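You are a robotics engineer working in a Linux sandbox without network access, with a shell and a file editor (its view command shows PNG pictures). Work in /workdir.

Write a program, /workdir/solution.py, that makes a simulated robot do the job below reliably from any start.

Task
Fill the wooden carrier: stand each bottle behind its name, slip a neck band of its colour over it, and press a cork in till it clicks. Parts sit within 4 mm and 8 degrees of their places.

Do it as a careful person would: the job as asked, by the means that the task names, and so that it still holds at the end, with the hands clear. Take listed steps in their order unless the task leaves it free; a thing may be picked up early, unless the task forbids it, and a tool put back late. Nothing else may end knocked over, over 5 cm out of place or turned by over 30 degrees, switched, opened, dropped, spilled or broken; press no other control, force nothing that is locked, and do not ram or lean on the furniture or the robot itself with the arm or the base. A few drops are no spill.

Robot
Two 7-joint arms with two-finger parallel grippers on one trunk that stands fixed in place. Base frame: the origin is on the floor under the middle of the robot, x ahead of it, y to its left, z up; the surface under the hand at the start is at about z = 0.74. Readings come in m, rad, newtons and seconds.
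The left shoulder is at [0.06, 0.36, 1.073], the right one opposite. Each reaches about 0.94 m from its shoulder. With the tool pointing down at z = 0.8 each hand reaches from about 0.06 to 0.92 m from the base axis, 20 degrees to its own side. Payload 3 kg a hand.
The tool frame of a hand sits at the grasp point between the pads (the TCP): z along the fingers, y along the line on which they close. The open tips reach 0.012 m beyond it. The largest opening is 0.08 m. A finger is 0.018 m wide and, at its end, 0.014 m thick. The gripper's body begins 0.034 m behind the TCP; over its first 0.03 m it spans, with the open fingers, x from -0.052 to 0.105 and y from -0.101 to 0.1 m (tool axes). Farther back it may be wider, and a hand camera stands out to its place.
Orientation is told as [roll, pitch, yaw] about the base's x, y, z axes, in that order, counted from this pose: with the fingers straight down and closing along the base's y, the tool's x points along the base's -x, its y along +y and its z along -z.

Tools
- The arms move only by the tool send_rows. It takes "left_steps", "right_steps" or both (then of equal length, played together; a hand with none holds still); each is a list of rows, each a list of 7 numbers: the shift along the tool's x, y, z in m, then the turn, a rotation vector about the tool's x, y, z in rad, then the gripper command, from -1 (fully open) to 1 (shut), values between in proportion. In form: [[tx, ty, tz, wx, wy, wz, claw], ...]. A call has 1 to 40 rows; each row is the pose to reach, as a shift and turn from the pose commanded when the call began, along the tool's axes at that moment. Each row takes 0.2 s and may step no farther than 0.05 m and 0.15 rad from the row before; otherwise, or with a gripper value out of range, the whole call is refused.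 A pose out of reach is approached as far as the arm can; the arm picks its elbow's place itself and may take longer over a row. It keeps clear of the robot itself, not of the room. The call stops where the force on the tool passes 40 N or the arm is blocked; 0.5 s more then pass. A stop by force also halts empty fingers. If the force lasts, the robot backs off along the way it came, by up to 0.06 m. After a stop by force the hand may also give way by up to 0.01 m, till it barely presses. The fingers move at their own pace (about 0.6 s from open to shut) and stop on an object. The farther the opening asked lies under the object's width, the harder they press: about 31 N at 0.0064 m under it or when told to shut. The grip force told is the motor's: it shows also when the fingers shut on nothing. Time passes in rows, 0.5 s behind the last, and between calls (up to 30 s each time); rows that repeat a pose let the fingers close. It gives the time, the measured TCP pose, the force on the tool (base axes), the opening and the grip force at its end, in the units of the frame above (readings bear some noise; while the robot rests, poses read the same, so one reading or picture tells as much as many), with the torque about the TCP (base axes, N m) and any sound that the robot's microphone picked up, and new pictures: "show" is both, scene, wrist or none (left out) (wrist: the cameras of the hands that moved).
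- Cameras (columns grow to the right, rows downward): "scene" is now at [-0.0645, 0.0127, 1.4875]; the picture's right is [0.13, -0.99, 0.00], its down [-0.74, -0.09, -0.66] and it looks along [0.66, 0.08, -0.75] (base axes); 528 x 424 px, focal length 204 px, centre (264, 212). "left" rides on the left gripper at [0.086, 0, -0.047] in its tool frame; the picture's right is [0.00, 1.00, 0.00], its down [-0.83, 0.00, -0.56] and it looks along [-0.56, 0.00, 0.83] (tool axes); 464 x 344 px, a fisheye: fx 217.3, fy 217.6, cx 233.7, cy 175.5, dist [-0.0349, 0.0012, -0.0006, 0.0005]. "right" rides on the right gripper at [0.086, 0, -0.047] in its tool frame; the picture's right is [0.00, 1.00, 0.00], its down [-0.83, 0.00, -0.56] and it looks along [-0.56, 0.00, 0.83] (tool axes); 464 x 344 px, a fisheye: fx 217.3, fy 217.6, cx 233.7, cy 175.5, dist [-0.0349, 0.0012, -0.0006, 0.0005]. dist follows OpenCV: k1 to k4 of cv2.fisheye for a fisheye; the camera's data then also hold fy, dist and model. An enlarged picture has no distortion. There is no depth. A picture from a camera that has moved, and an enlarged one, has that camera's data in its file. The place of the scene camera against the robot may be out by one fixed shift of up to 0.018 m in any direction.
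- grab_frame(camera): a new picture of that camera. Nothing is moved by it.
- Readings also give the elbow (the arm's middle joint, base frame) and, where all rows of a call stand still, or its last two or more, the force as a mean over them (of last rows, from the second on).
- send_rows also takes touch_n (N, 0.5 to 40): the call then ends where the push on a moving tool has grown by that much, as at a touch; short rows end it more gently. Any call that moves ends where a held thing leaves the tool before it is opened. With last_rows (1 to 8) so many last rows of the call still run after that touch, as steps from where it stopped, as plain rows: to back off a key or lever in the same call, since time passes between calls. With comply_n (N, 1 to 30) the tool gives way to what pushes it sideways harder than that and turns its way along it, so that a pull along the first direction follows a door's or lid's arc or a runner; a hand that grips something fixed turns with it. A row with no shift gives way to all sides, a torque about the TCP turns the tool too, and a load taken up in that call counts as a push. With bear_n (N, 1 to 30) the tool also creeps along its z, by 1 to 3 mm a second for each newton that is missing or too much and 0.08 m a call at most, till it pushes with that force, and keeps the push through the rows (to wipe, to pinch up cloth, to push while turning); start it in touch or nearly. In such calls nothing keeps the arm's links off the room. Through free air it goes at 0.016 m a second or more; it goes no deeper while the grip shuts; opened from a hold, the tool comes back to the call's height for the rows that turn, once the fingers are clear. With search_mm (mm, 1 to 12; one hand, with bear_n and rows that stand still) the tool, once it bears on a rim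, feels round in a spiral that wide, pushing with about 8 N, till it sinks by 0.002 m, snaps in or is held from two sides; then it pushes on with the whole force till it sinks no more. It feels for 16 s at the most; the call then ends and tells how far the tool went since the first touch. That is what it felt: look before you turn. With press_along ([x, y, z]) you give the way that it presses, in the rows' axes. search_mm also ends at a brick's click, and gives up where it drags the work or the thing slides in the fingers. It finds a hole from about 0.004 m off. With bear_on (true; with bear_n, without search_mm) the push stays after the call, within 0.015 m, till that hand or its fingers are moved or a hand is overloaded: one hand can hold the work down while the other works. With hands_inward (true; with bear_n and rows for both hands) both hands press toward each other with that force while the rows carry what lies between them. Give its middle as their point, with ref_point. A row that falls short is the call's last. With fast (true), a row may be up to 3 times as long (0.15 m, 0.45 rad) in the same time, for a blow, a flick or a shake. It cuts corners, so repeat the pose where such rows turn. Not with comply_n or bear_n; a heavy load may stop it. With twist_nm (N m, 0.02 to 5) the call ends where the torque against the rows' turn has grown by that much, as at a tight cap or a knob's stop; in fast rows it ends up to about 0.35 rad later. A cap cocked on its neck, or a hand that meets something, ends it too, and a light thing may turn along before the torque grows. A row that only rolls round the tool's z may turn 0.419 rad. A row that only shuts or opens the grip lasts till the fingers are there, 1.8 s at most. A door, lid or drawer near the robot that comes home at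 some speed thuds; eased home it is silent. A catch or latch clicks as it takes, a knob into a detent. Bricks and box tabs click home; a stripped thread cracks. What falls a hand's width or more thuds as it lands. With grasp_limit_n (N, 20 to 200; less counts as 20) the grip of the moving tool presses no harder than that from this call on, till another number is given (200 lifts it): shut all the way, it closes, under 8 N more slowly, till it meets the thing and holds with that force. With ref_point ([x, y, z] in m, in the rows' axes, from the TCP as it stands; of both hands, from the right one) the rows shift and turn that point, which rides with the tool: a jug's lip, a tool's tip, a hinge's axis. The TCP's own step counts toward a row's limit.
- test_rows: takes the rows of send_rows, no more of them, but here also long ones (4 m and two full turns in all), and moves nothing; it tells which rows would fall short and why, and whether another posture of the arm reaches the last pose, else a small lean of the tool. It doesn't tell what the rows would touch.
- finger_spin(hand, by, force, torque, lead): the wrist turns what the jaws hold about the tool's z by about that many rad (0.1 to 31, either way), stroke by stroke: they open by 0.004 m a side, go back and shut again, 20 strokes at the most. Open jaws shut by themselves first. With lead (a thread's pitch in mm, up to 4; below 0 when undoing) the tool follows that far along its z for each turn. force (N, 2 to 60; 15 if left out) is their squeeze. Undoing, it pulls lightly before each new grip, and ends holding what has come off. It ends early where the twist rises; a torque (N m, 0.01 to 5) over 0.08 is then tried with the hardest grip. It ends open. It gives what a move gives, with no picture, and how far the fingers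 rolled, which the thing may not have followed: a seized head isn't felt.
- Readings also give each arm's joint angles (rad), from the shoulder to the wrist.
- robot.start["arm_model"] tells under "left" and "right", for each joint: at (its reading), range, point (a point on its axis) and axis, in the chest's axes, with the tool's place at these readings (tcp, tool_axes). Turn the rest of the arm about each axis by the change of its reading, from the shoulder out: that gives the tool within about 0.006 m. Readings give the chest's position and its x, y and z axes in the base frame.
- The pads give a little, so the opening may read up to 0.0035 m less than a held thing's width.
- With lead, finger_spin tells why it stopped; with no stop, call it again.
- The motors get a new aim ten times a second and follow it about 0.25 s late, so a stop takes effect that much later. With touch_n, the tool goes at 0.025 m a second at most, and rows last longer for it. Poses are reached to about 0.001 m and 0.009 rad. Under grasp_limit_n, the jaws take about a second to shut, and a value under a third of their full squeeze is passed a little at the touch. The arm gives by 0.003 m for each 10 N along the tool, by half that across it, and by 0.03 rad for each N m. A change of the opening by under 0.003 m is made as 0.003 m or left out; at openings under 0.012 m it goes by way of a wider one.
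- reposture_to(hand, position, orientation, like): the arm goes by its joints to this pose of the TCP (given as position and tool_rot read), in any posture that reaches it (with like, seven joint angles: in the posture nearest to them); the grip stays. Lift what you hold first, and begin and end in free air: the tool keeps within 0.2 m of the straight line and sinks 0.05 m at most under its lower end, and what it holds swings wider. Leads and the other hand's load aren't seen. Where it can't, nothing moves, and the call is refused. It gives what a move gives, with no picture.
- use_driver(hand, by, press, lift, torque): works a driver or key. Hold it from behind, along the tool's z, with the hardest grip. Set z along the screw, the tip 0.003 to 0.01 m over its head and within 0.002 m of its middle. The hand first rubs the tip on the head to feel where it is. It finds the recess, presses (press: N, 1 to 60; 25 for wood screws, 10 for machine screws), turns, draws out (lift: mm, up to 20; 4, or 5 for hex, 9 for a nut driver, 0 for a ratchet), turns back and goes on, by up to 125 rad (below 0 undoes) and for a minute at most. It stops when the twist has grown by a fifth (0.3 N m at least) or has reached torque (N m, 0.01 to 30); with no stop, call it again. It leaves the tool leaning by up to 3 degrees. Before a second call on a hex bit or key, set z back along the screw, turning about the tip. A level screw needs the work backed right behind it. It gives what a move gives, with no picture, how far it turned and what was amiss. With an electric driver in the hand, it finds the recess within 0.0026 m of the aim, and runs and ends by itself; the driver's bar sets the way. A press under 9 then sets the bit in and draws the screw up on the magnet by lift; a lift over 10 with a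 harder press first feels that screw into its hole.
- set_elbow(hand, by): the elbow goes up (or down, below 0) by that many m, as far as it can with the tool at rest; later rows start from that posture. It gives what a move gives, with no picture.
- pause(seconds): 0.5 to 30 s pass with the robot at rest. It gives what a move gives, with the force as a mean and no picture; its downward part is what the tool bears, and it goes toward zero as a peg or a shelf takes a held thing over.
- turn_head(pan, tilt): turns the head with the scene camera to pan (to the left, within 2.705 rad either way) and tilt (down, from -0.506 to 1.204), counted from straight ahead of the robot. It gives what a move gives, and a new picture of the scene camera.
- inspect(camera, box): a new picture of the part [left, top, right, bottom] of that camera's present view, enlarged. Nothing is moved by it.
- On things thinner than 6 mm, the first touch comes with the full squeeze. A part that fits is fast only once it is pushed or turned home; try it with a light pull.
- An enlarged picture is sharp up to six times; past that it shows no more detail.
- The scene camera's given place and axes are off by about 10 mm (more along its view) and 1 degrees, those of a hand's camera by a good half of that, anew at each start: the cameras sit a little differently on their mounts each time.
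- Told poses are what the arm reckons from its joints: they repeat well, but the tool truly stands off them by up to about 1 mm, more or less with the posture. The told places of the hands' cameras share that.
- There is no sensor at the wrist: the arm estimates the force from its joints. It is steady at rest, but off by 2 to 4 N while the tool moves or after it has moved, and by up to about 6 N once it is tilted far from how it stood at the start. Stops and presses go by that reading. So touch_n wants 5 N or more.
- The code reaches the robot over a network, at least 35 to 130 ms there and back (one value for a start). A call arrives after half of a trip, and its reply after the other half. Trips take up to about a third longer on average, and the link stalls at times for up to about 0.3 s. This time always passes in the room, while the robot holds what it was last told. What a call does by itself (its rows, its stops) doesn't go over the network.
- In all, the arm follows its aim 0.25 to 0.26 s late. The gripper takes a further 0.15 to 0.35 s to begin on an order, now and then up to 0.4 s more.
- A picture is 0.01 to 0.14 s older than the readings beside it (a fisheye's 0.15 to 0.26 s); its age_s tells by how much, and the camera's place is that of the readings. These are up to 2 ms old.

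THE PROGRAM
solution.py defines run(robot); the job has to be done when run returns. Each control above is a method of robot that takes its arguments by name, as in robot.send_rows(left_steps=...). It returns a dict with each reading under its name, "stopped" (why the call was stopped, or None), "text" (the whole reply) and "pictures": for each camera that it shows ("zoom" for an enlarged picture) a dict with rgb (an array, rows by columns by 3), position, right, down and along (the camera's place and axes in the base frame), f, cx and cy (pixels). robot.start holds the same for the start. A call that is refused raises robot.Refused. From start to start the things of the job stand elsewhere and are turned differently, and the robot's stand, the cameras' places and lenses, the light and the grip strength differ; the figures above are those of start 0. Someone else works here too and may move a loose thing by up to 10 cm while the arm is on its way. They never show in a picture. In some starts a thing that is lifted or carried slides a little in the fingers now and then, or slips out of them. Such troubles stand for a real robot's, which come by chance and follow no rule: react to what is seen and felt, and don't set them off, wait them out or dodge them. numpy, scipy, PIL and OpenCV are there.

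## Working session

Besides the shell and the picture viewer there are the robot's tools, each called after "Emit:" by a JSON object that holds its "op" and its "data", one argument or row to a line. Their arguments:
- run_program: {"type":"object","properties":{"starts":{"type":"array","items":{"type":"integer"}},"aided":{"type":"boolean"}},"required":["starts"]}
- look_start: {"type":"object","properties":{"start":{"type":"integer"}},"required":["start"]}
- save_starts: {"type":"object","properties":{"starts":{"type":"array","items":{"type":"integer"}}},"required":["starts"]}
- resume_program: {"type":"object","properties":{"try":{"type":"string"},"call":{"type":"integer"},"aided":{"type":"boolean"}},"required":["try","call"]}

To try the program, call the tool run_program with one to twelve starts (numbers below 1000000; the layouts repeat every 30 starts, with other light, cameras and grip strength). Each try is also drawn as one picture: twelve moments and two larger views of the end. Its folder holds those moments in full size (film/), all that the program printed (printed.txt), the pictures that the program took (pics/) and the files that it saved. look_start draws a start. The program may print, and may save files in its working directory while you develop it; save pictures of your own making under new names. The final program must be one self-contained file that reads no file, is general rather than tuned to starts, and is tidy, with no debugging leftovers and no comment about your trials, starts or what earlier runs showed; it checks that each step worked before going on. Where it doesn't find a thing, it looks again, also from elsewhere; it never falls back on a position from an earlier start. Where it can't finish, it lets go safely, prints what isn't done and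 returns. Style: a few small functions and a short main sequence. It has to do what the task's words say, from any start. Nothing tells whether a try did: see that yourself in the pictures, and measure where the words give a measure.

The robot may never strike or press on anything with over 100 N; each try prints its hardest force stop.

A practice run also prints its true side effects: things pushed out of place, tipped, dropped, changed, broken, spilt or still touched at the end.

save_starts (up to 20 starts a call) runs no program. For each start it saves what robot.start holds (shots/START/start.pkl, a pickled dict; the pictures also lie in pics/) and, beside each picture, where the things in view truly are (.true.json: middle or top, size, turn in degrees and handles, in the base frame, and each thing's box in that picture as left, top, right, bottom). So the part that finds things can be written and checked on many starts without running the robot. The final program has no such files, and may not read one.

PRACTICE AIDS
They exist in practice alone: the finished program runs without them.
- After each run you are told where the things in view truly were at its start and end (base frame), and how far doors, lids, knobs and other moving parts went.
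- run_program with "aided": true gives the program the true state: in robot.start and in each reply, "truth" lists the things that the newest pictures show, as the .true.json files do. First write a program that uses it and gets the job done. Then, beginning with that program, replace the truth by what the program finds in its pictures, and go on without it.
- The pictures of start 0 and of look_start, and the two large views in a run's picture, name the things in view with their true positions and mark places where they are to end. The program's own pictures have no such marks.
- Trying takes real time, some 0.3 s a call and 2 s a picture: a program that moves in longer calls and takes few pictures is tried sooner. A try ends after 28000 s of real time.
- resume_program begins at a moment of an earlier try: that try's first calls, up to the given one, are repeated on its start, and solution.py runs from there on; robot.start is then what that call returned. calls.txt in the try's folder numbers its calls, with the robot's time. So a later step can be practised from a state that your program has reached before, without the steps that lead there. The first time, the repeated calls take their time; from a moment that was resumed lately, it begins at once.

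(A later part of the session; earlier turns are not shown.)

View /workdir/dev/m.png

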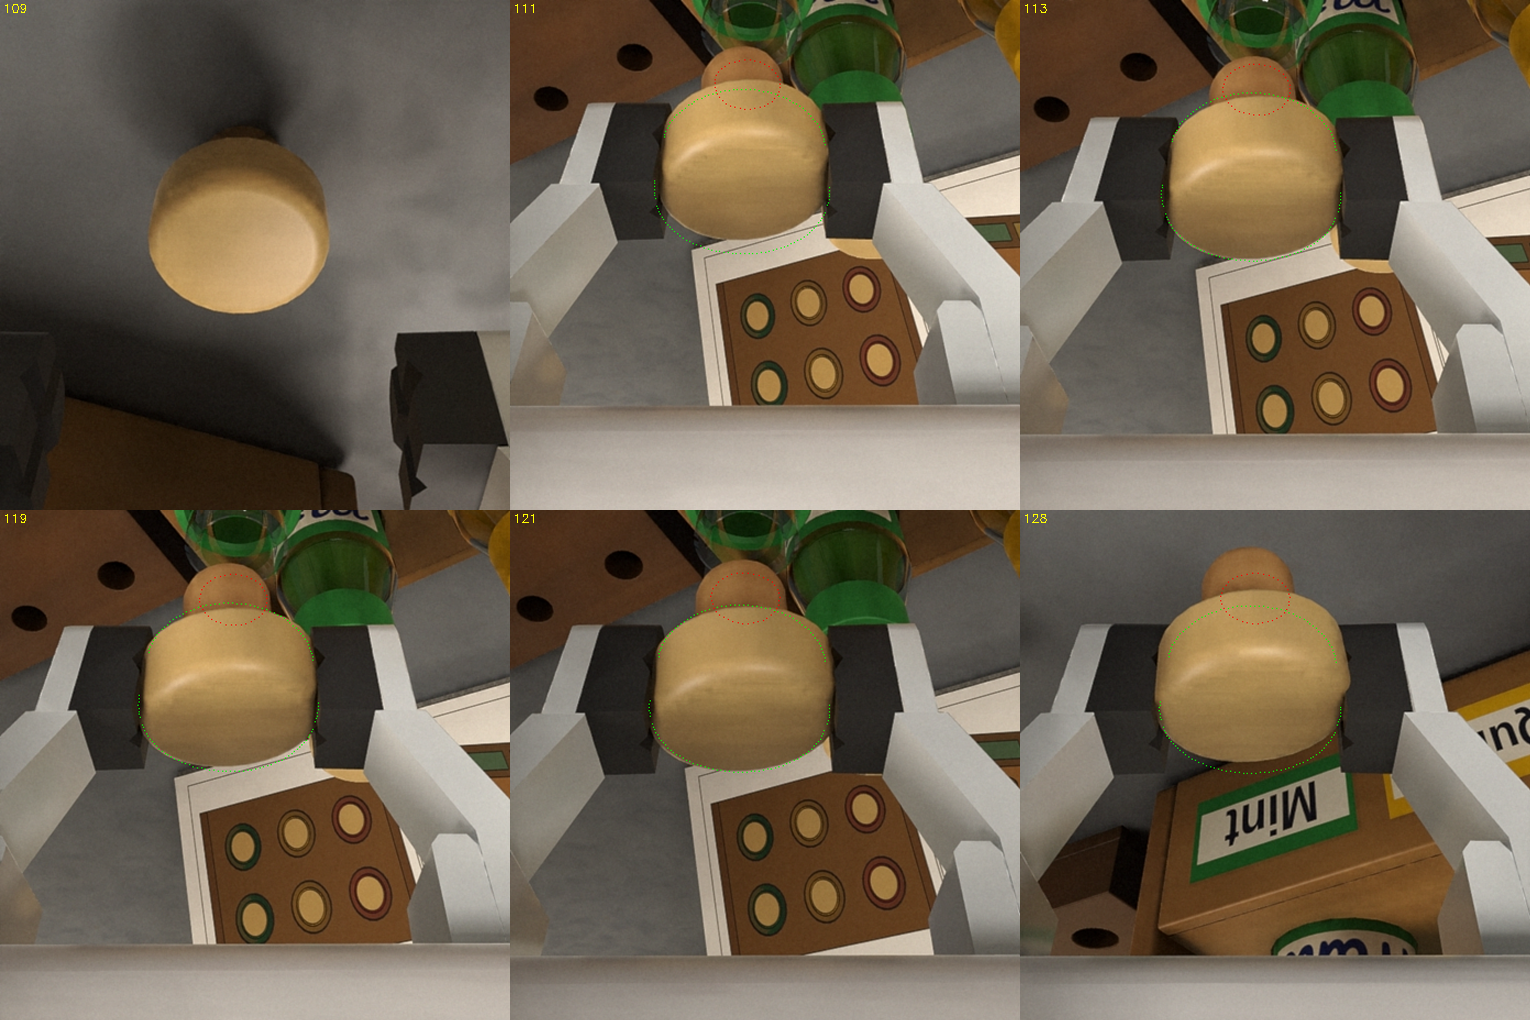

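```bash
cd /workdir; ls; wc -l src/*.py; cat src/a_model.py
```

```text
__pycache__
dev
pics
runs
shots
solution.py
src
src_018
src_021
start0
  158 src/a_model.py
  297 src/b_vision.py
  135 src/c_arm.py
  122 src/d_plan.py
  510 src/e_job.py
 1222 total
"""Fill the wooden carrier: six bottles, then their neck bands, then the corks.

Everything is found with the two hand cameras, which are first calibrated on the
carrier's holes. Lengths are in metres and angles in radians, in the base frame.
"""
from contextlib import suppress
from copy import copy
from dataclasses import astuple, dataclass, replace
from itertools import permutations, product

import cv2
import numpy as np
from scipy.spatial.transform import Rotation

# ---------------------------------------------------------------- the things

UP = np.array([0.0, 0.0, 1.0])
TABLE = 0.74
DECK = TABLE + 0.047                # top of the carrier
FLOOR = TABLE + 0.011               # where a bottle stands in the carrier
MOUTH = FLOOR + 0.1205              # top of a bottle in the carrier
RACK_TOP = TABLE + 0.021
HOLE_RADIUS, HOLE_PITCH = 0.02265, 0.068
CARRIER_HALF, RACK_HALF, CARD_HALF = (0.078, 0.118), (0.0535, 0.0825), 0.21
COLOURS = ("red", "yellow", "green")

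# Ranges of hue (degrees), saturation and brightness, with the table as grey 1.
PAINTS = {
    "red": ((8, 40), (0.15, 9), (0.15, 9)),
    "yellow": ((63, 95), (0.23, 9), (0.4, 9)),
    "green": ((112, 178), (0.15, 9), (0.25, 9)),
    "cork": ((57, 75), (0.085, 0.235), (0.75, 9)),
    "plug": ((53, 62), (0.19, 0.34), (0.6, 9)),
    "wood": ((55, 65), (0.215, 0.345), (1.0, 9)),
    "rack": ((42, 55), (0.19, 0.40), (0.45, 1.2)),
    "white": ((-200, 200), (-1, 0.075), (1.5, 9)),
}


@dataclass(frozen=True)
class Kind:
    """A solid of revolution. Profiles are lists of (radius, height over the foot) in mm."""
    name: str
    radius: float
    width: float        # thickness between the fingers
    grip: float         # height of the grasp point over the foot
    side_grip: float    # the same, when it lies on its side
    entry: float        # z of the foot where it meets its place
    seat: float         # z of the foot when it is home
    rests: tuple        # tilts in which it can rest on the table
    leans: tuple        # tilts in which it may be let go, best first
    body: tuple         # profile that the hand keeps clear of
    rims: tuple         # profile whose edges are measured
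    patches: tuple      # (profile, whether it shows the paint) of its silhouette, bottom first

    @property
    def opening(self):
        return self.width + 0.016

    def foot_height(self, tilt):
        """Of the foot's middle, when the part touches the table at that tilt."""
        return TABLE + max(radius * np.sin(tilt) - height * np.cos(tilt) for radius, height in self.body) / 1000


BOTTLE = Kind("bottle", 0.0223, width=0.022, grip=0.105, side_grip=0.1, entry=DECK, seat=FLOOR,
              rests=(0, np.pi / 2), leans=(0, np.pi / 2),
              body=((22.3, 0), (22.3, 25), (22.3, 50), (22.3, 76), (16, 89), (12, 105), (12, 120.5)),
              rims=((22.3, 32), (22.3, 66)),
              patches=((((19, 3), (19, 32)), 0), (((22.3, 32), (22.3, 39)), 1), (((22.3, 39), (22.3, 59)), 0),
                       (((22.3, 59), (22.3, 66)), 1), (((22.3, 66), (11, 96)), 0),
                       (((17, 66), (17, 73), (9, 86)), 1)))
BAND = Kind("band", 0.017, width=0.033, grip=0.016, side_grip=0.008, entry=MOUTH, seat=FLOOR + 0.088,
            rests=(0, np.pi / 2), leans=(0, 0.6, np.pi / 2),
            body=((17, 0), (17, 16)),
            rims=((16.2, 0), (16.9, 1), (16.9, 15), (16.2, 16)),
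            patches=((((16.9, 0), (16.9, 16)), 1), (((12.8, 16),), 0)))
CORK = Kind("cork", 0.015, width=0.029, grip=0.024, side_grip=0.022, entry=MOUTH, seat=FLOOR + 0.105,
            rests=(0, 1.15, np.pi / 2, np.pi), leans=(0, 1.15, 1.75, np.pi),
            body=((7, 0), (15, 17), (15, 28)),
            rims=((14.4, 16), (15, 17), (15, 26), (14.4, 27.4), (13, 28)),
            patches=((((7, 0), (8.2, 16)), 0), (((15, 16), (15, 26), (13, 28)), 1)))


@dataclass(eq=False)
class Part:
    kind: Kind
    paint: str
    foot: np.ndarray
    axis: np.ndarray
    score: float = 0.0

    def at(self, height):
        return self.foot + height * self.axis

    @property
    def standing(self):
        return self.axis[2] > 0.9

    @property
    def middle(self):
        """The middle of its coloured portion."""
        return self.at(np.mean([z for _, z in self.kind.patches[-1][0] + self.kind.rims]) / 1000)


@dataclass
class Frame:
    """Place and turn of something that stands flat on the table."""
    x: float
    y: float
    yaw: float

    def at(self, ahead, left, z):
        return spin(self.yaw) @ [ahead, left, z] + [self.x, self.y, 0]

    def local(self, points):
        return (points - np.array([self.x, self.y, 0])) @ spin(self.yaw)


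SLOTS = [(row, column) for row in (0.5, -0.5) for column in (-1, 0, 1)]     # rear row first


def slot_point(carrier, slot, z):
    return carrier.at(slot[0] * HOLE_PITCH, slot[1] * HOLE_PITCH, z)


# ---------------------------------------------------------------- geometry

def unit(vectors):
    return vectors / np.maximum(np.linalg.norm(vectors, axis=-1, keepdims=True), 1e-9)


def turn(rotation_vector):
    return Rotation.from_rotvec(rotation_vector).as_matrix()


def spin(yaw):
    return turn(np.multiply.outer(yaw, UP))


def across(axis):
    """Two unit vectors square to the axis and to each other."""
    first = unit(np.cross(axis, np.eye(3)[np.argmin(np.abs(axis))]))
    return np.array([first, np.cross(axis, first)])


def circles(foot, axis, profile, count=72):
    """Points on the circles of a profile, and their outward directions."""
    angles = np.linspace(0, 2 * np.pi, count, endpoint=False)
    radial = np.c_[np.cos(angles), np.sin(angles)] @ across(axis)
    points = [foot + (radius * radial + height * axis) / 1000 for radius, height in profile]
    return np.vstack(points), np.tile(radial, (len(profile), 1))


def fill_hull(canvas, pixels, value):
    corners = cv2.convexHull(np.round(np.clip(pixels, -2000, 2000) * 16).astype(np.int32))
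    cv2.fillConvexPoly(canvas, corners, value, shift=4)
```

```bash
cd /workdir; cat src/b_vision.py
```

```text
# ---------------------------------------------------------------- seeing

# How far a fit may shift (x, y, z) and turn (about x, y, z) a part.
ON_TABLE = (0.005, 0.005, 1e-6, 1e-6, 1e-6, 1e-6)
ROLLING = (0.005, 0.005, 1e-6, 1e-6, 1e-6, 0.2)
IN_HOLE = (0.001, 0.001, 1e-6, 1e-6, 1e-6, 1e-6)
ON_NECK = (0.001, 0.001, 0.002, 1e-6, 1e-6, 1e-6)
IN_HAND = (0.001, 0.001, 0.0005, 0.005, 0.01, 1e-6)
SLID = (0.0003, 0.001, 0.003, 0.005, 0.01, 1e-6)
SIDEWAYS = (1e-6, 0.003, 1e-6, 1e-6, 1e-6, 1e-6)
TURNED = (0.005, 0.001, 0.005, 0.01, 0.15, 1e-6)
HEADINGS = np.radians(np.arange(0, 360, 22.5))
SURE = 0.55                         # a part with a lower score is only a guess


def score_of(part):
    return part.score


def table_grey(rgb):
    """The table's colour: the median of the picture's colourless pixels."""
    pixels, grey = rgb[::4, ::4].reshape(-1, 3) + 1.0, np.ones(3)
    for spread in (0.3, 0.15, 0.08):
        even = pixels / grey
        plain = (np.ptp(even, axis=1) < spread * even.mean(axis=1)) & (pixels.mean(axis=1) > 40)
        grey = np.median(pixels[plain], axis=0) if plain.any() else grey
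    return grey


class View:
    """An enlarged picture, white-balanced, with its camera."""

    def __init__(self, picture, grey, mount):
        self.picture, self.paints = picture, {}
        self.strip = np.inf     # edges count only this near to y = 0
        self.rgb = cv2.GaussianBlur((picture["rgb"] / grey).astype(np.float32), (0, 0), 0.9)
        self.f, self.centre = picture["f"], np.array([picture["cx"], picture["cy"]]) - 0.5
        self.correct(mount)

    def correct(self, mount):
        """Applies the mount's error: a shift and a turn, in the camera's axes."""
        told = np.array([self.picture[name] for name in ("right", "down", "along")]).T
        told = Rotation.from_matrix(told).as_matrix()
        self.eye = self.picture["position"] + told @ mount[:3]
        self.axes = told @ turn(mount[3:])

    def pixels(self, points):
        local = (points - self.eye) @ self.axes
        return local[..., :2] / np.maximum(local[..., 2:], 1e-3) * self.f + self.centre

    def sees(self, points, margin=0):
        pixels = self.pixels(points)
        return np.all((pixels > margin) & (pixels < np.array(self.rgb.shape[1::-1]) - 1 - margin), axis=-1)

    def toward(self, point, z):
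        """Where the line of sight through a point has the height z."""
        return self.eye + (point - self.eye) * (z - self.eye[2]) / (point[2] - self.eye[2])

    def sample(self, image, points):
        """The image's values at a two-dimensional array of points."""
        return cv2.remap(image, self.pixels(points).astype(np.float32), None, cv2.INTER_LINEAR)

    def paint(self, name):
        """For each pixel, how surely it has this paint, from 0 to 1."""
        if name not in self.paints:
            red, green, blue = np.moveaxis(self.rgb / (self.rgb.sum(axis=2, keepdims=True) + 1e-3), 2, 0)
            u, v = red - green, (red + green) / 2 - blue
            values = np.degrees(np.arctan2(v, u)), np.hypot(u, v), self.rgb.max(axis=2)
            margins = [np.minimum(value - low, high - value) / soft
                       for value, (low, high), soft in zip(values, PAINTS[name], (3, 0.04, 0.25))]
            self.paints[name] = np.clip(0.5 + np.min(margins, axis=0), 0, 1).astype(np.float32)
        return self.paints[name]


def locate(views, paint, z, stencil, size, beyond=0.3):
    """Finds a flat pattern at height z, beyond that x. The stencil gives, for points in the pattern's
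    own axes, 1 where the paint belongs, -1 where it does not, else 0. Returns (Frame, score)."""
    step, corner = 0.002, np.array([beyond, -0.8])
    grid = np.moveaxis(np.mgrid[0:450, 0:800], 0, -1) * step + corner
    grid = np.dstack([grid, np.full(grid.shape[:2], z)])
    plan = sum(view.sample(view.paint(paint), grid) for view in views)
    plan = (plan / np.maximum(sum(view.sees(grid) for view in views), 1)).astype(np.float32)
    half = round(size / step)
    cells = np.moveaxis(np.mgrid[-half:half + 1, -half:half + 1], 0, -1) * step

    def trial(yaw):
        signs = stencil(*np.moveaxis(cells @ spin(yaw)[:2, :2], -1, 0))
        weights = (signs > 0) / np.sum(signs > 0) - (signs < 0) / np.sum(signs < 0)
        _, score, _, (column, row) = cv2.minMaxLoc(cv2.filter2D(plan, -1, weights.astype(np.float32)))
        return Frame(*grid[row, column, :2], yaw), score

    rough = max(map(trial, np.radians(np.arange(-40, 41, 5))), key=lambda found: found[1])[0]
    return max(map(trial, rough.yaw + np.radians(np.arange(-3, 4))), key=lambda found: found[1])


def carrier_stencil(a, b):
    hole = np.min([np.hypot(a - row * HOLE_PITCH, b - column * HOLE_PITCH) for row, column in SLOTS], axis=0)
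    beyond = np.maximum(np.abs(a) - CARRIER_HALF[0], np.abs(b) - CARRIER_HALF[1])
    return np.where((hole < HOLE_RADIUS) | ((beyond > 0) & (beyond < 0.012)), -1, beyond < 0)


def rack_stencil(a, b):
    beyond = np.maximum(np.abs(a) - RACK_HALF[0], np.abs(b) - RACK_HALF[1])
    return np.where(beyond < 0, 1, -1 * (beyond < 0.012))


def card_stencil(a, b):
    """The white strip along the card's lower edge."""
    beyond = np.maximum(-a, np.abs(b) - CARD_HALF)
    return np.where(beyond < 0, 1, -1 * (beyond < 0.015)) * (a < 0.015)


def slide(view, part, span):
    """Slides the part's silhouette over the picture, by up to span either way.
    Returns the part where it fits best, with that score."""
    step, middle = part.kind.radius / 16, part.middle
    sight = middle - view.eye
    plane = across(unit(sight))
    half, room = (48 if part.kind is BOTTLE else 32), round(span / step)
    stencil = np.full((2 * half + 1,) * 2, 2, np.uint8)
    for profile, weight in part.kind.patches[::1 if part.axis @ sight < 0 else -1]:
        rays = circles(part.foot, part.axis, profile, 24)[0] - view.eye
        fill_hull(stencil, rays @ plane.T * (sight @ sight / (rays @ sight))[:, None] / step + half, weight)
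    inside, halo = stencil == 1, (cv2.erode(stencil, np.ones((9, 9))) < 2) & (stencil == 2)
    weights = (inside / max(inside.sum(), 1) - halo / max(halo.sum(), 1)).astype(np.float32)
    offsets = np.arange(-half - room, half + room + 1) * step
    grid = middle + offsets[None, :, None] * plane[0] + offsets[:, None, None] * plane[1]
    scores = cv2.matchTemplate(view.sample(view.paint(part.paint), grid), weights, cv2.TM_CCORR)
    _, score, _, best = cv2.minMaxLoc(scores)
    return replace(part, foot=part.foot + (np.array(best) - room) * step @ plane, score=score)


def resting(view, kind, paint, point, tilt, heading=0.0):
    """The part resting on the table with its middle in line with the point."""
    part = Part(kind, paint, kind.foot_height(tilt) * UP, spin(heading) @ [np.sin(tilt), 0, np.cos(tilt)])
    return replace(part, foot=part.foot + view.toward(point, part.middle[2]) - part.middle)


def proven(view, part, sigmas=ON_TABLE):
    """The part fitted to its edges, scored by these and by its silhouette."""
    starts = [part]
    if part.kind is BOTTLE and part.standing:          # its two rims look much alike
        away = unit((part.foot - view.eye) * [1, 1, 0])
        starts += [replace(part, foot=part.foot + shift * away) for shift in (-0.008, 0.008, 0.016)]
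    fits = [refine(view, start, sigmas) for start in starts]
    fits = [replace(fit, score=np.sqrt(max(slide(view, fit, 0).score, 0) * fit.score)) for fit in fits]
    return max(fits, key=score_of)


def identify(view, paint, point):
    """The part that best explains a coloured spot: upright, unless a fallen one fits better."""
    def trial(kind, tilt, heading=0.0):
        found = slide(view, resting(view, kind, paint, point, tilt, heading), 1.2 * kind.radius)
        return replace(resting(view, kind, paint, found.middle, tilt, heading), score=found.score)

    def plausible(part):
        return part.kind is not CORK or view.sample(view.paint("plug"), part.at(0.002)[None, None]).item() > 0.4

    kinds = [CORK] if paint == "cork" else [BOTTLE, BAND]
    standing = max((proven(view, trial(kind, 0)) for kind in kinds), key=score_of)
    if standing.score > 0.75:
        return standing
    fallen = []
    for kind, tilt in ((kind, tilt) for kind in kinds for tilt in kind.rests[1:]):
        trials = [trial(kind, tilt, heading) for heading in (HEADINGS if tilt < np.pi else [0])]
        fallen += [proven(view, part, ROLLING) for part in sorted(filter(plausible, trials), key=score_of)[-2:]]
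    fallen = [part for part in fallen if part.score > max(standing.score + 0.1, 0.62) and plausible(part)]
    return max(fallen, key=score_of, default=standing)


def find_parts(view, hidden=(), allowed=lambda point: True):
    """The parts resting on the table. The hulls of the hidden point sets are passed over."""
    parts, depth = [], abs((view.eye[2] - TABLE) / view.axes[2, 2])
    for paint in COLOURS + ("cork",):
        spots = view.paint(paint).copy()
        for points in hidden:
            fill_hull(spots, view.pixels(points), 0)
        spots = cv2.GaussianBlur(spots, (0, 0), 0.011 * view.f / depth)
        for row, column in np.argwhere((spots >= cv2.dilate(spots, np.ones((15, 15)))) & (spots > 0.2))[:30]:
            point = view.toward(view.eye + view.axes @ np.r_[((column, row) - view.centre) / view.f, 1], DECK)
            if allowed(point):
                parts.append(identify(view, paint, point))
    return [part for part in parts if part.score > 0.4 and allowed(part.middle)
            and view.sees(circles(part.foot, part.axis, part.kind.rims)[0]).all()]


def edge_gaps(view, paint, points, tangents, outward, reach):
    """Seeks the paint's edge across a curve. Returns the directions searched, the distances
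    from the curve to the edge, and the edge's strength."""
    normals = unit(np.cross(tangents, points - view.eye))
    normals *= np.sign(np.sum(normals * outward, axis=1, keepdims=True))
    step = 0.6 * np.linalg.norm(points.sum(axis=0) / max(len(points), 1) - view.eye) / view.f
    count = int(reach / step) + 6
    offsets = np.arange(-count, count + 1) * step
    lines = points[:, None] + offsets[:, None] * normals[:, None]
    rgb, inside = view.sample(view.rgb, lines), view.sample(view.paint(paint), lines)
    contrast = np.linalg.norm(rgb[:, 6:-4] - rgb[:, 4:-6], axis=2)
    strength = contrast * inside[:, :-10] * (1 - 0.6 * inside[:, 10:]) * view.sees(points, 6)[:, None]
    rows, best = np.arange(len(points)), np.clip(strength.argmax(axis=1), 1, strength.shape[1] - 2)
    around = np.clip(best[:, None] + np.arange(-3, 4), 0, contrast.shape[1] - 1)
    weights = contrast[rows[:, None], around] ** 4 + 1e-12
    gaps = offsets[5] + step * np.sum(weights * around, axis=1) / weights.sum(axis=1)
    return normals, gaps, strength[rows, best]


def part_edges(view, part, reach):
    """A bottle shows the near halves of its label's rims, anything else its outline."""
    points, radial = circles(part.foot, part.axis, part.kind.rims, 120)
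    outward = points - part.at(np.mean(part.kind.rims, axis=0)[1] / 1000)
    if part.kind is BOTTLE:
        facing = np.sum(radial * unit(view.eye - points), axis=1)
        if abs(part.foot[2] - FLOOR) < 0.002 and part.axis[2] > 0.99:
            facing[points[:, 2] < DECK] = -1
        shown = facing >= min(0.03, facing.max())
        outward = np.outer(outward @ part.axis, part.axis)
    else:
        shown = cv2.convexHull(view.pixels(points).astype(np.float32), returnPoints=False).ravel()
    points, tangents, outward = points[shown], np.cross(part.axis, radial[shown]), outward[shown]
    free = np.abs(points[:, 1]) <= max(view.strip, np.abs(points[:, 1]).min())
    return (points[free], *edge_gaps(view, part.paint, points[free], tangents[free], outward[free], reach))


def hole_edges(view, centre, reach):
    points, radial = circles(centre, UP, [(HOLE_RADIUS * 1000, 0)], 60)
    return (points, *edge_gaps(view, "wood", points, np.cross(UP, radial), -radial, reach))


def robust_step(slopes, gaps, strength, reach, sigmas, drift=0.0):
    """The change of the unknowns that closes most gaps. Sigmas tell how far each unknown may be
    from its first guess, drift how far it has gone already."""
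    trust, sigmas = np.minimum(strength / 0.08, 1) ** 2, np.asarray(sigmas, float)
    scaled, change = slopes * sigmas, np.zeros(len(sigmas))
    for width in reach * np.array([1, 0.5, 0.3, 0.2, 0.2]):
        weights = trust / (1 + ((gaps - slopes @ change) / width) ** 2) ** 2 / 0.001 ** 2
        change = sigmas * np.linalg.solve(scaled.T * weights @ scaled + np.eye(len(sigmas)),
                                          scaled.T * weights @ gaps - drift / sigmas)
    return change


def support(gaps, strength):
    """The share of a curve that lies on a clear edge."""
    return np.mean((np.abs(gaps) < 0.0007) & (strength > 0.04))


def refine(view, part, sigmas, pivot=0.0):
    """Fits a part to its edges. Sigmas are for its shift and for its turn about the point at
    the height pivot. The score of the result is its support."""
    drift = np.zeros(6)
    for reach in (0.004, 0.0025, 0.0015, 0.001):
        points, normals, gaps, strength = part_edges(view, part, reach)
        slopes = np.c_[normals, np.cross(points - part.at(pivot), normals)]
        change = robust_step(slopes, gaps, strength, reach, sigmas, drift)
        axis, drift = turn(change[3:]) @ part.axis, drift + change
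        part = replace(part, foot=part.at(pivot) + change[:3] - pivot * axis, axis=axis,
                       score=support(gaps - slopes @ change, strength))
    return part


def calibrate(views, carrier):
    """Fits the camera's mount and the empty carrier's place together, on the rims of the holes.
    Returns (mount, carrier, support)."""
    mount, sigmas = np.zeros(6), [0.005] * 3 + [0.01] * 3 + [0.02, 0.02, 0.1]
    for reach in (0.012, 0.008, 0.004, 0.002, 0.001, 0.001):
        found = []
        for view, slot in product(views, SLOTS):
            view.correct(mount)
            points, normals, gaps, strength = hole_edges(view, slot_point(carrier, slot, DECK), reach)
            found.append(np.c_[-normals @ view.axes, -np.cross(points - view.eye, normals) @ view.axes,
                               carrier_slopes(carrier, points, normals), gaps, strength])
        *slopes, gaps, strength = np.vstack(found).T
        change = robust_step(np.transpose(slopes), gaps, strength, reach, sigmas, np.r_[mount, 0, 0, 0])
        mount, carrier = mount + change[:6], Frame(*change[6:] + [carrier.x, carrier.y, carrier.yaw])
    for view in views:
        view.correct(mount)
    return mount, carrier, support(gaps, strength)


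def track_carrier(view, carrier, bottles):
    """Fits the carrier's place to its empty holes and to the bottles (by slot) in the others.
    Returns it with the support of the two clearest slots."""
    def edges(slot, reach):
        if slot in bottles:
            return part_edges(view, replace(bottles[slot], foot=slot_point(carrier, slot, FLOOR)), reach)
        return hole_edges(view, slot_point(carrier, slot, DECK), reach)

    drift = np.zeros(3)
    for reach in (0.005, 0.003, 0.0015, 0.001):
        points, normals, gaps, strength = map(np.concatenate, zip(*[edges(slot, reach) for slot in SLOTS]))
        change = robust_step(carrier_slopes(carrier, points, normals), gaps, strength, reach, (0.003, 0.003, 0.01), drift)
        carrier, drift = Frame(*change + astuple(carrier)), drift + change
    return carrier, np.mean(sorted(support(*edges(slot, 0.001)[2:]) for slot in SLOTS)[-2:])


def carrier_slopes(carrier, points, normals):
    return np.c_[normals[:, :2], np.cross(points - carrier.at(0, 0, 0), normals)[:, 2]]
```

```bash
cd /workdir; cat src/c_arm.py src/d_plan.py
```

```text
# ---------------------------------------------------------------- moving

DOWN = np.diag([-1.0, 1.0, -1.0])                   # the tool pointing down
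CAMERA = np.array([0.086, 0, -0.047])               # in the tool's axes
CAMERA_AXES = np.array([[0, 1, 0], [-0.827, 0, -0.562], [-0.562, 0, 0.827]])
FULL_OPENING = 0.08
REACH = 0.711                                       # from shoulder to wrist
CLEAR = MOUTH + 0.035                               # what travels stays above this


class Setback(Exception):
    """A step did not work; the part is tried again from a fresh look."""


def attitude(yaw, tilt, roll=0.0):
    """The tool turned by yaw, its fingers leaning that way by tilt and sideways by roll."""
    return Rotation.from_euler("ZXY", np.stack(np.broadcast_arrays(yaw, roll, -tilt), -1)).as_matrix() @ DOWN


class Arm:
    """One arm with its gripper and camera. A pose is (position, rotation matrix)."""

    def __init__(self, robot, side):
        self.robot, self.side, self.sign = robot, side, 1 if side == "left" else -1
        self.reading, self.opening = robot.start, FULL_OPENING
        self.shoulder = np.array(robot.start["chest position"]) + [0.06, 0.36 * self.sign, 0]
        self.parking = np.array([0.38, 0.47 * self.sign, 1.12])
        self.mount, self.grey = np.zeros(6), None
        self.held = None        # the part in the fingers, in the tool's axes
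        self.failed = []        # grasps that did not work

    @property
    def pose(self):
        rotation = Rotation.from_euler("xyz", self.reading[self.side + "_tool_rot"]).as_matrix()
        return np.array(self.reading[self.side + "_position"]), rotation @ DOWN

    @property
    def width(self):
        return self.reading[self.side + "_width"]

    def bearing(self, position):
        return np.arctan2(position[..., 1] - self.shoulder[1], position[..., 0] - self.shoulder[0])

    def twist(self, position, rotation):
        """The tool's yaw against the arm's bearing, counted as the last joint allows it."""
        middle = -0.78 * self.sign
        yaw = np.arctan2(-rotation[..., 0, 1], rotation[..., 1, 1])
        return (yaw - self.bearing(position) - middle + np.pi) % (2 * np.pi) - np.pi + middle

    def wrist(self, position, rotation):
        """The vector from the shoulder to the wrist."""
        along = rotation[..., 2]
        flange = position - 0.207 * along - self.shoulder
        return flange - 0.088 * unit(flange - along * np.sum(flange * along, axis=-1, keepdims=True))

    def reachable(self, position, rotation):
        """The pose, drawn in level toward the shoulder as far as the arm's length asks."""
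        for _ in range(3):
            wrist = self.wrist(position, rotation)
            position = position - max(np.linalg.norm(wrist) - REACH, 0) * unit(wrist * [1, 1, 0])
        return position, rotation

    def line(self, start, goal, step):
        """Poses from start to goal that never twist the last joint through its stop."""
        yaws = [self.twist(*pose) + self.bearing(pose[0]) for pose in (start, goal)]
        first, last = spin(-yaws[0]) @ start[1], spin(-yaws[1]) @ goal[1]
        lean, swing = Rotation.from_matrix(first.T @ last).as_rotvec(), yaws[1] - yaws[0]
        count = int(max(np.linalg.norm(goal[0] - start[0]) / step, (abs(swing) + np.linalg.norm(lean)) / 0.13)) + 1
        return [self.reachable(start[0] + share * (goal[0] - start[0]),
                               spin(yaws[0] + share * swing) @ first @ turn(share * lean))
                for share in np.arange(1, count + 1) / count]

    def send(self, rows, **options):
        claw = 1 - 2 * self.opening / FULL_OPENING
        rows = [[*map(float, row), float(claw)] for row in rows]
        self.reading = self.robot.send_rows(**{self.side + "_steps": rows}, **options)

    def move(self, *goals, step=0.04, settle=0, touch=None):
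        """Goes through the goals. With touch it ends at a push of so many newtons and tells
        whether it did; without, any stop is a setback."""
        poses = [self.pose]
        for goal in goals:
            poses += self.line(poses[-1], goal, step)
            poses += poses[-1:] * (settle if goal is goals[-1] else 1)
        for first in range(1, len(poses), 40):
            position, rotation = self.pose
            self.send([np.r_[(place - position) @ rotation, Rotation.from_matrix(rotation.T @ turned).as_rotvec()]
                       for place, turned in poses[first:first + 40]], **({"touch_n": touch} if touch else {}))
            if self.reading["stopped"] and touch:
                return True
            if self.reading["stopped"] or np.linalg.norm(self.pose[0] - poses[:first + 40][-1][0]) > 0.006:
                raise Setback(self.reading["stopped"] or f"the {self.side} arm fell short of its goal")
        return False

    def travel(self, goal, hanging=0.02, settle=3):
        """Goes up, across and down, so that what hangs so far under the hand clears everything."""
        position, rotation = self.pose
        height = CLEAR + max(hanging, 0.1 * max(-rotation[2, 0], -goal[1][2, 0]))
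        above = [(np.r_[place[:2], max(place[2], height)], turned) for place, turned in (self.pose, goal)]
        self.move(*above, goal, settle=settle)

    def rise(self, z, settle=0):
        position, rotation = self.pose
        self.move((np.r_[position[:2], max(z, position[2])], rotation), settle=settle)

    def set_fingers(self, opening):
        self.opening = opening
        self.send([np.zeros(6)])

    def park(self):
        self.travel((self.parking, attitude(0, 0)), settle=0)

    def vantage(self, point, distance, twist=0.0, tilt=0.0):
        """The pose from which the camera has the point in the middle of its picture."""
        rotation = attitude(self.bearing(point) + twist, tilt)
        return point - rotation @ (CAMERA + distance * CAMERA_AXES[2]), rotation

    def look(self, point, radius):
        """An enlarged picture of what lies within the radius of the point."""
        position, rotation = self.pose
        local = CAMERA_AXES @ ((point - position) @ rotation - CAMERA)
        distance = np.linalg.norm(local)
        half, size = min(217 * np.arctan(radius / distance), 171), np.array([464, 344])
        middle = np.clip(size / 2 + 217 * np.arccos(local[2] / distance) * unit(local[:2]), half, size - half)
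        reply = self.robot.inspect(camera=self.side, box=[*map(float, middle - half), *map(float, middle + half)])
        picture = reply["pictures"]["zoom"]
        if self.grey is None:
            self.grey = table_grey(picture["rgb"])
        return View(picture, self.grey, self.mount)

    def visit(self, point, distance, radius, twist=0.0, tilt=0.0):
        self.travel(self.vantage(point, distance, twist, tilt))
        return self.look(point, radius)


# ---------------------------------------------------------------- planning

YAWS = np.radians(np.arange(0, 360, 7.5))
LINK_RADIUS = 0.058
RELAY = 5               # the cost of putting a part down to take it anew
TILTS = np.radians([0, 6, -6, 12, -12, 18, -18, 24, -24, 33, -33, 42, -42, 50, -50])


def in_tool(part, pose):
    return replace(part, foot=(part.foot - pose[0]) @ pose[1], axis=part.axis @ pose[1])


def in_base(held, pose):
    return replace(held, foot=pose[0] + pose[1] @ held.foot, axis=pose[1] @ held.axis)


def righted(held, rotation, tilt=0.0):
    """The tool's rotation, changed as little as will give the held part that tilt."""
    axis = rotation @ held.axis
    goal = np.cos(tilt) * UP + np.sin(tilt) * unit(axis * [1, 1, 0] + [1e-6, 0, 0])
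    return Rotation.align_vectors([goal], [axis])[0].as_matrix() @ rotation


def hand_points(opening):
    """Points on the underside of the hand: fingers, body, camera and its line of sight."""
    fingers = [(x, side * (opening / 2 + out), z) for x in (-0.0105, 0.0105) for side in (-1, 1)
               for out, z in ((0, 0.012), (0.014, 0.012), (0.021, -0.008), (0.026, -0.026))]
    palm = [(side * x, y, z) for x, z in ((0.019, -0.034), (0.028, -0.07), (0.044, -0.11)) for side in (-1, 1)
            for y in np.linspace(-0.101, 0.101, 13)]
    fittings = [(x, y, z) for y in (-0.016, 0.016) for x, z in
                ((-0.052, -0.045), (-0.052, -0.08), (0.05, -0.075), (0.069, -0.06), (0.089, -0.047), (0.107, -0.066))]
    return np.array([*fingers, *palm, *fittings, 0.4 * CAMERA, 0.6 * CAMERA])


def link_points(arm, wrists, rotations):
    """The middles of balls of LINK_RADIUS that fill the wrist and the end of the forearm."""
    ahead = unit(wrists)
    aside = unit(np.cross(ahead, rotations[..., 2]))
    steps = np.array(list(product((0, -0.04, -0.08, -0.12, -0.16), (-0.07, -0.035, 0, 0.035, 0.07))))
    return arm.shoulder + wrists[:, None] + steps[:, :1] * ahead[:, None] + steps[:, 1:] * aside[:, None]


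def block(frame, ahead, left, half, top, lean=0.0):
    """An obstacle is (x, y, yaw, half depth, half width, radius, top, lean of its faces)."""
    return *frame.at(ahead, left, 0)[:2], frame.yaw, *half, 0, top, lean


def columns(part):
    """The obstacles that a part makes."""
    slope = np.hypot(*part.axis[:2])
    return [(*part.at(height / 1000)[:2], 0, 0, 0, radius / 1000, part.at(height / 1000)[2] + slope * radius / 1000, 0)
            for radius, height in part.kind.body]


def clearance(points, obstacles):
    """The distance of each point from the nearest obstacle."""
    least = np.full(points.shape[:-1], 1.0)
    low, high = points.reshape(-1, 3).min(axis=0) - 0.1, points.reshape(-1, 3).max(axis=0) + 0.1
    for x, y, yaw, depth, width, radius, top, lean in obstacles:
        if depth or low[0] < x < high[0] and low[1] < y < high[1]:
            ahead, left, z = np.moveaxis(Frame(x, y, yaw).local(points), -1, 0)
            beside = np.hypot(np.maximum(np.abs(ahead - lean * (z - TABLE)) - depth, 0),
                              np.maximum(np.abs(left) - width, 0))
            least = np.minimum(least, np.hypot(np.maximum(beside - radius, 0), np.maximum(z - top, 0)))
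    return least


def easiest(arm, positions, rotations, opening, obstacles):
    """Of the given poses, the one with the best reach, twist and clearance: (cost, pose)."""
    twist, wrist = arm.twist(positions, rotations), arm.wrist(positions, rotations)
    length, outward = np.linalg.norm(wrist, axis=-1), np.sum(unit(wrist * [1, 1, 0]) * rotations[..., 2], axis=-1)
    able = (0.27 + 0.36 * outward < length) & (length < REACH) & (np.abs(twist + 0.78 * arm.sign) < 2.6)
    if not able.any():
        return np.inf, None
    positions, rotations = positions[able], rotations[able]
    points = positions[:, None] + hand_points(opening) @ rotations.transpose(0, 2, 1)
    room = np.minimum(clearance(points, obstacles).min(axis=1), points[..., 2].min(axis=1) - TABLE + 0.009)
    room = np.minimum(room, points[:, 16:, 2].min(axis=1) - TABLE)
    room = np.minimum(room, clearance(link_points(arm, wrist[able], rotations), obstacles).min(axis=1) - LINK_RADIUS)
    from_other_hand = np.linalg.norm(positions[:, :2] - arm.parking[:2] * [1, -1], axis=1)
    costs = (0.3 * np.abs(twist[able]) + 60 * np.maximum(length[able] - REACH + 0.017, 0)
             + 60 * np.maximum(0.3 - from_other_hand, 0)
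             + 4 * np.maximum(1 - room / 0.016, 0) ** 2 + np.where(room < 0.002, np.inf, 0))
    for position, rotation in arm.failed:
        costs += 2 * (np.linalg.norm(positions - position, axis=1) < 0.02) * (np.sum(rotations * rotation, (1, 2)) > 2.8)
    best = np.argmin(costs)
    return costs[best], (positions[best], rotations[best])


def grasps(part, tilt, cramped=False):
    """Sets of poses (positions, rotations) with the fingers closing across the part. Where it is
    cramped they are tried in finer steps, a little askew too, and with the fingertips only."""
    standing = part.axis[2] ** 2 > 0.9
    point = part.at(part.kind.grip if standing else part.kind.side_grip)
    point[2] = max(point[2], TABLE + 0.002 + 0.012 * np.cos(tilt) + 0.0105 * abs(np.sin(tilt)))
    if not standing:
        sets = attitude(np.arctan2(part.axis[1], part.axis[0]) + np.array([0, np.pi]), tilt)[:, None]
    elif cramped:
        sets = [attitude(*np.radians(list(product(range(0, 360, 3), np.degrees(tilt) + [-3, 0, 3], (-8, 0, 8)))).T)]
    else:
        sets = [attitude(YAWS, tilt)]
    return [(point - 0.006 * cramped * rotations[..., 2], rotations) for rotations in sets]


def way_to_put(arm, held, foot, obstacles):
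    """The best pose that has the held part upright with its foot at that point."""
    rotations = spin(YAWS) @ righted(held, DOWN)
    return easiest(arm, foot - rotations @ held.foot, rotations, held.kind.opening, obstacles)


def way_to_rest(arm, held, spot, obstacles):
    """The best pose that has the held part on the table at the spot, as near upright as it can be."""
    kind = held.kind
    for rank, tilt in enumerate(kind.leans, start=1):
        rotations = spin(YAWS) @ righted(held, DOWN, tilt)
        offsets = np.where(UP, rotations @ held.foot - kind.foot_height(tilt), rotations @ held.middle - spot)
        cost, pose = easiest(arm, -offsets, rotations, kind.opening, obstacles)
        if cost < np.inf:
            break
    return cost + RELAY * rank, pose
```

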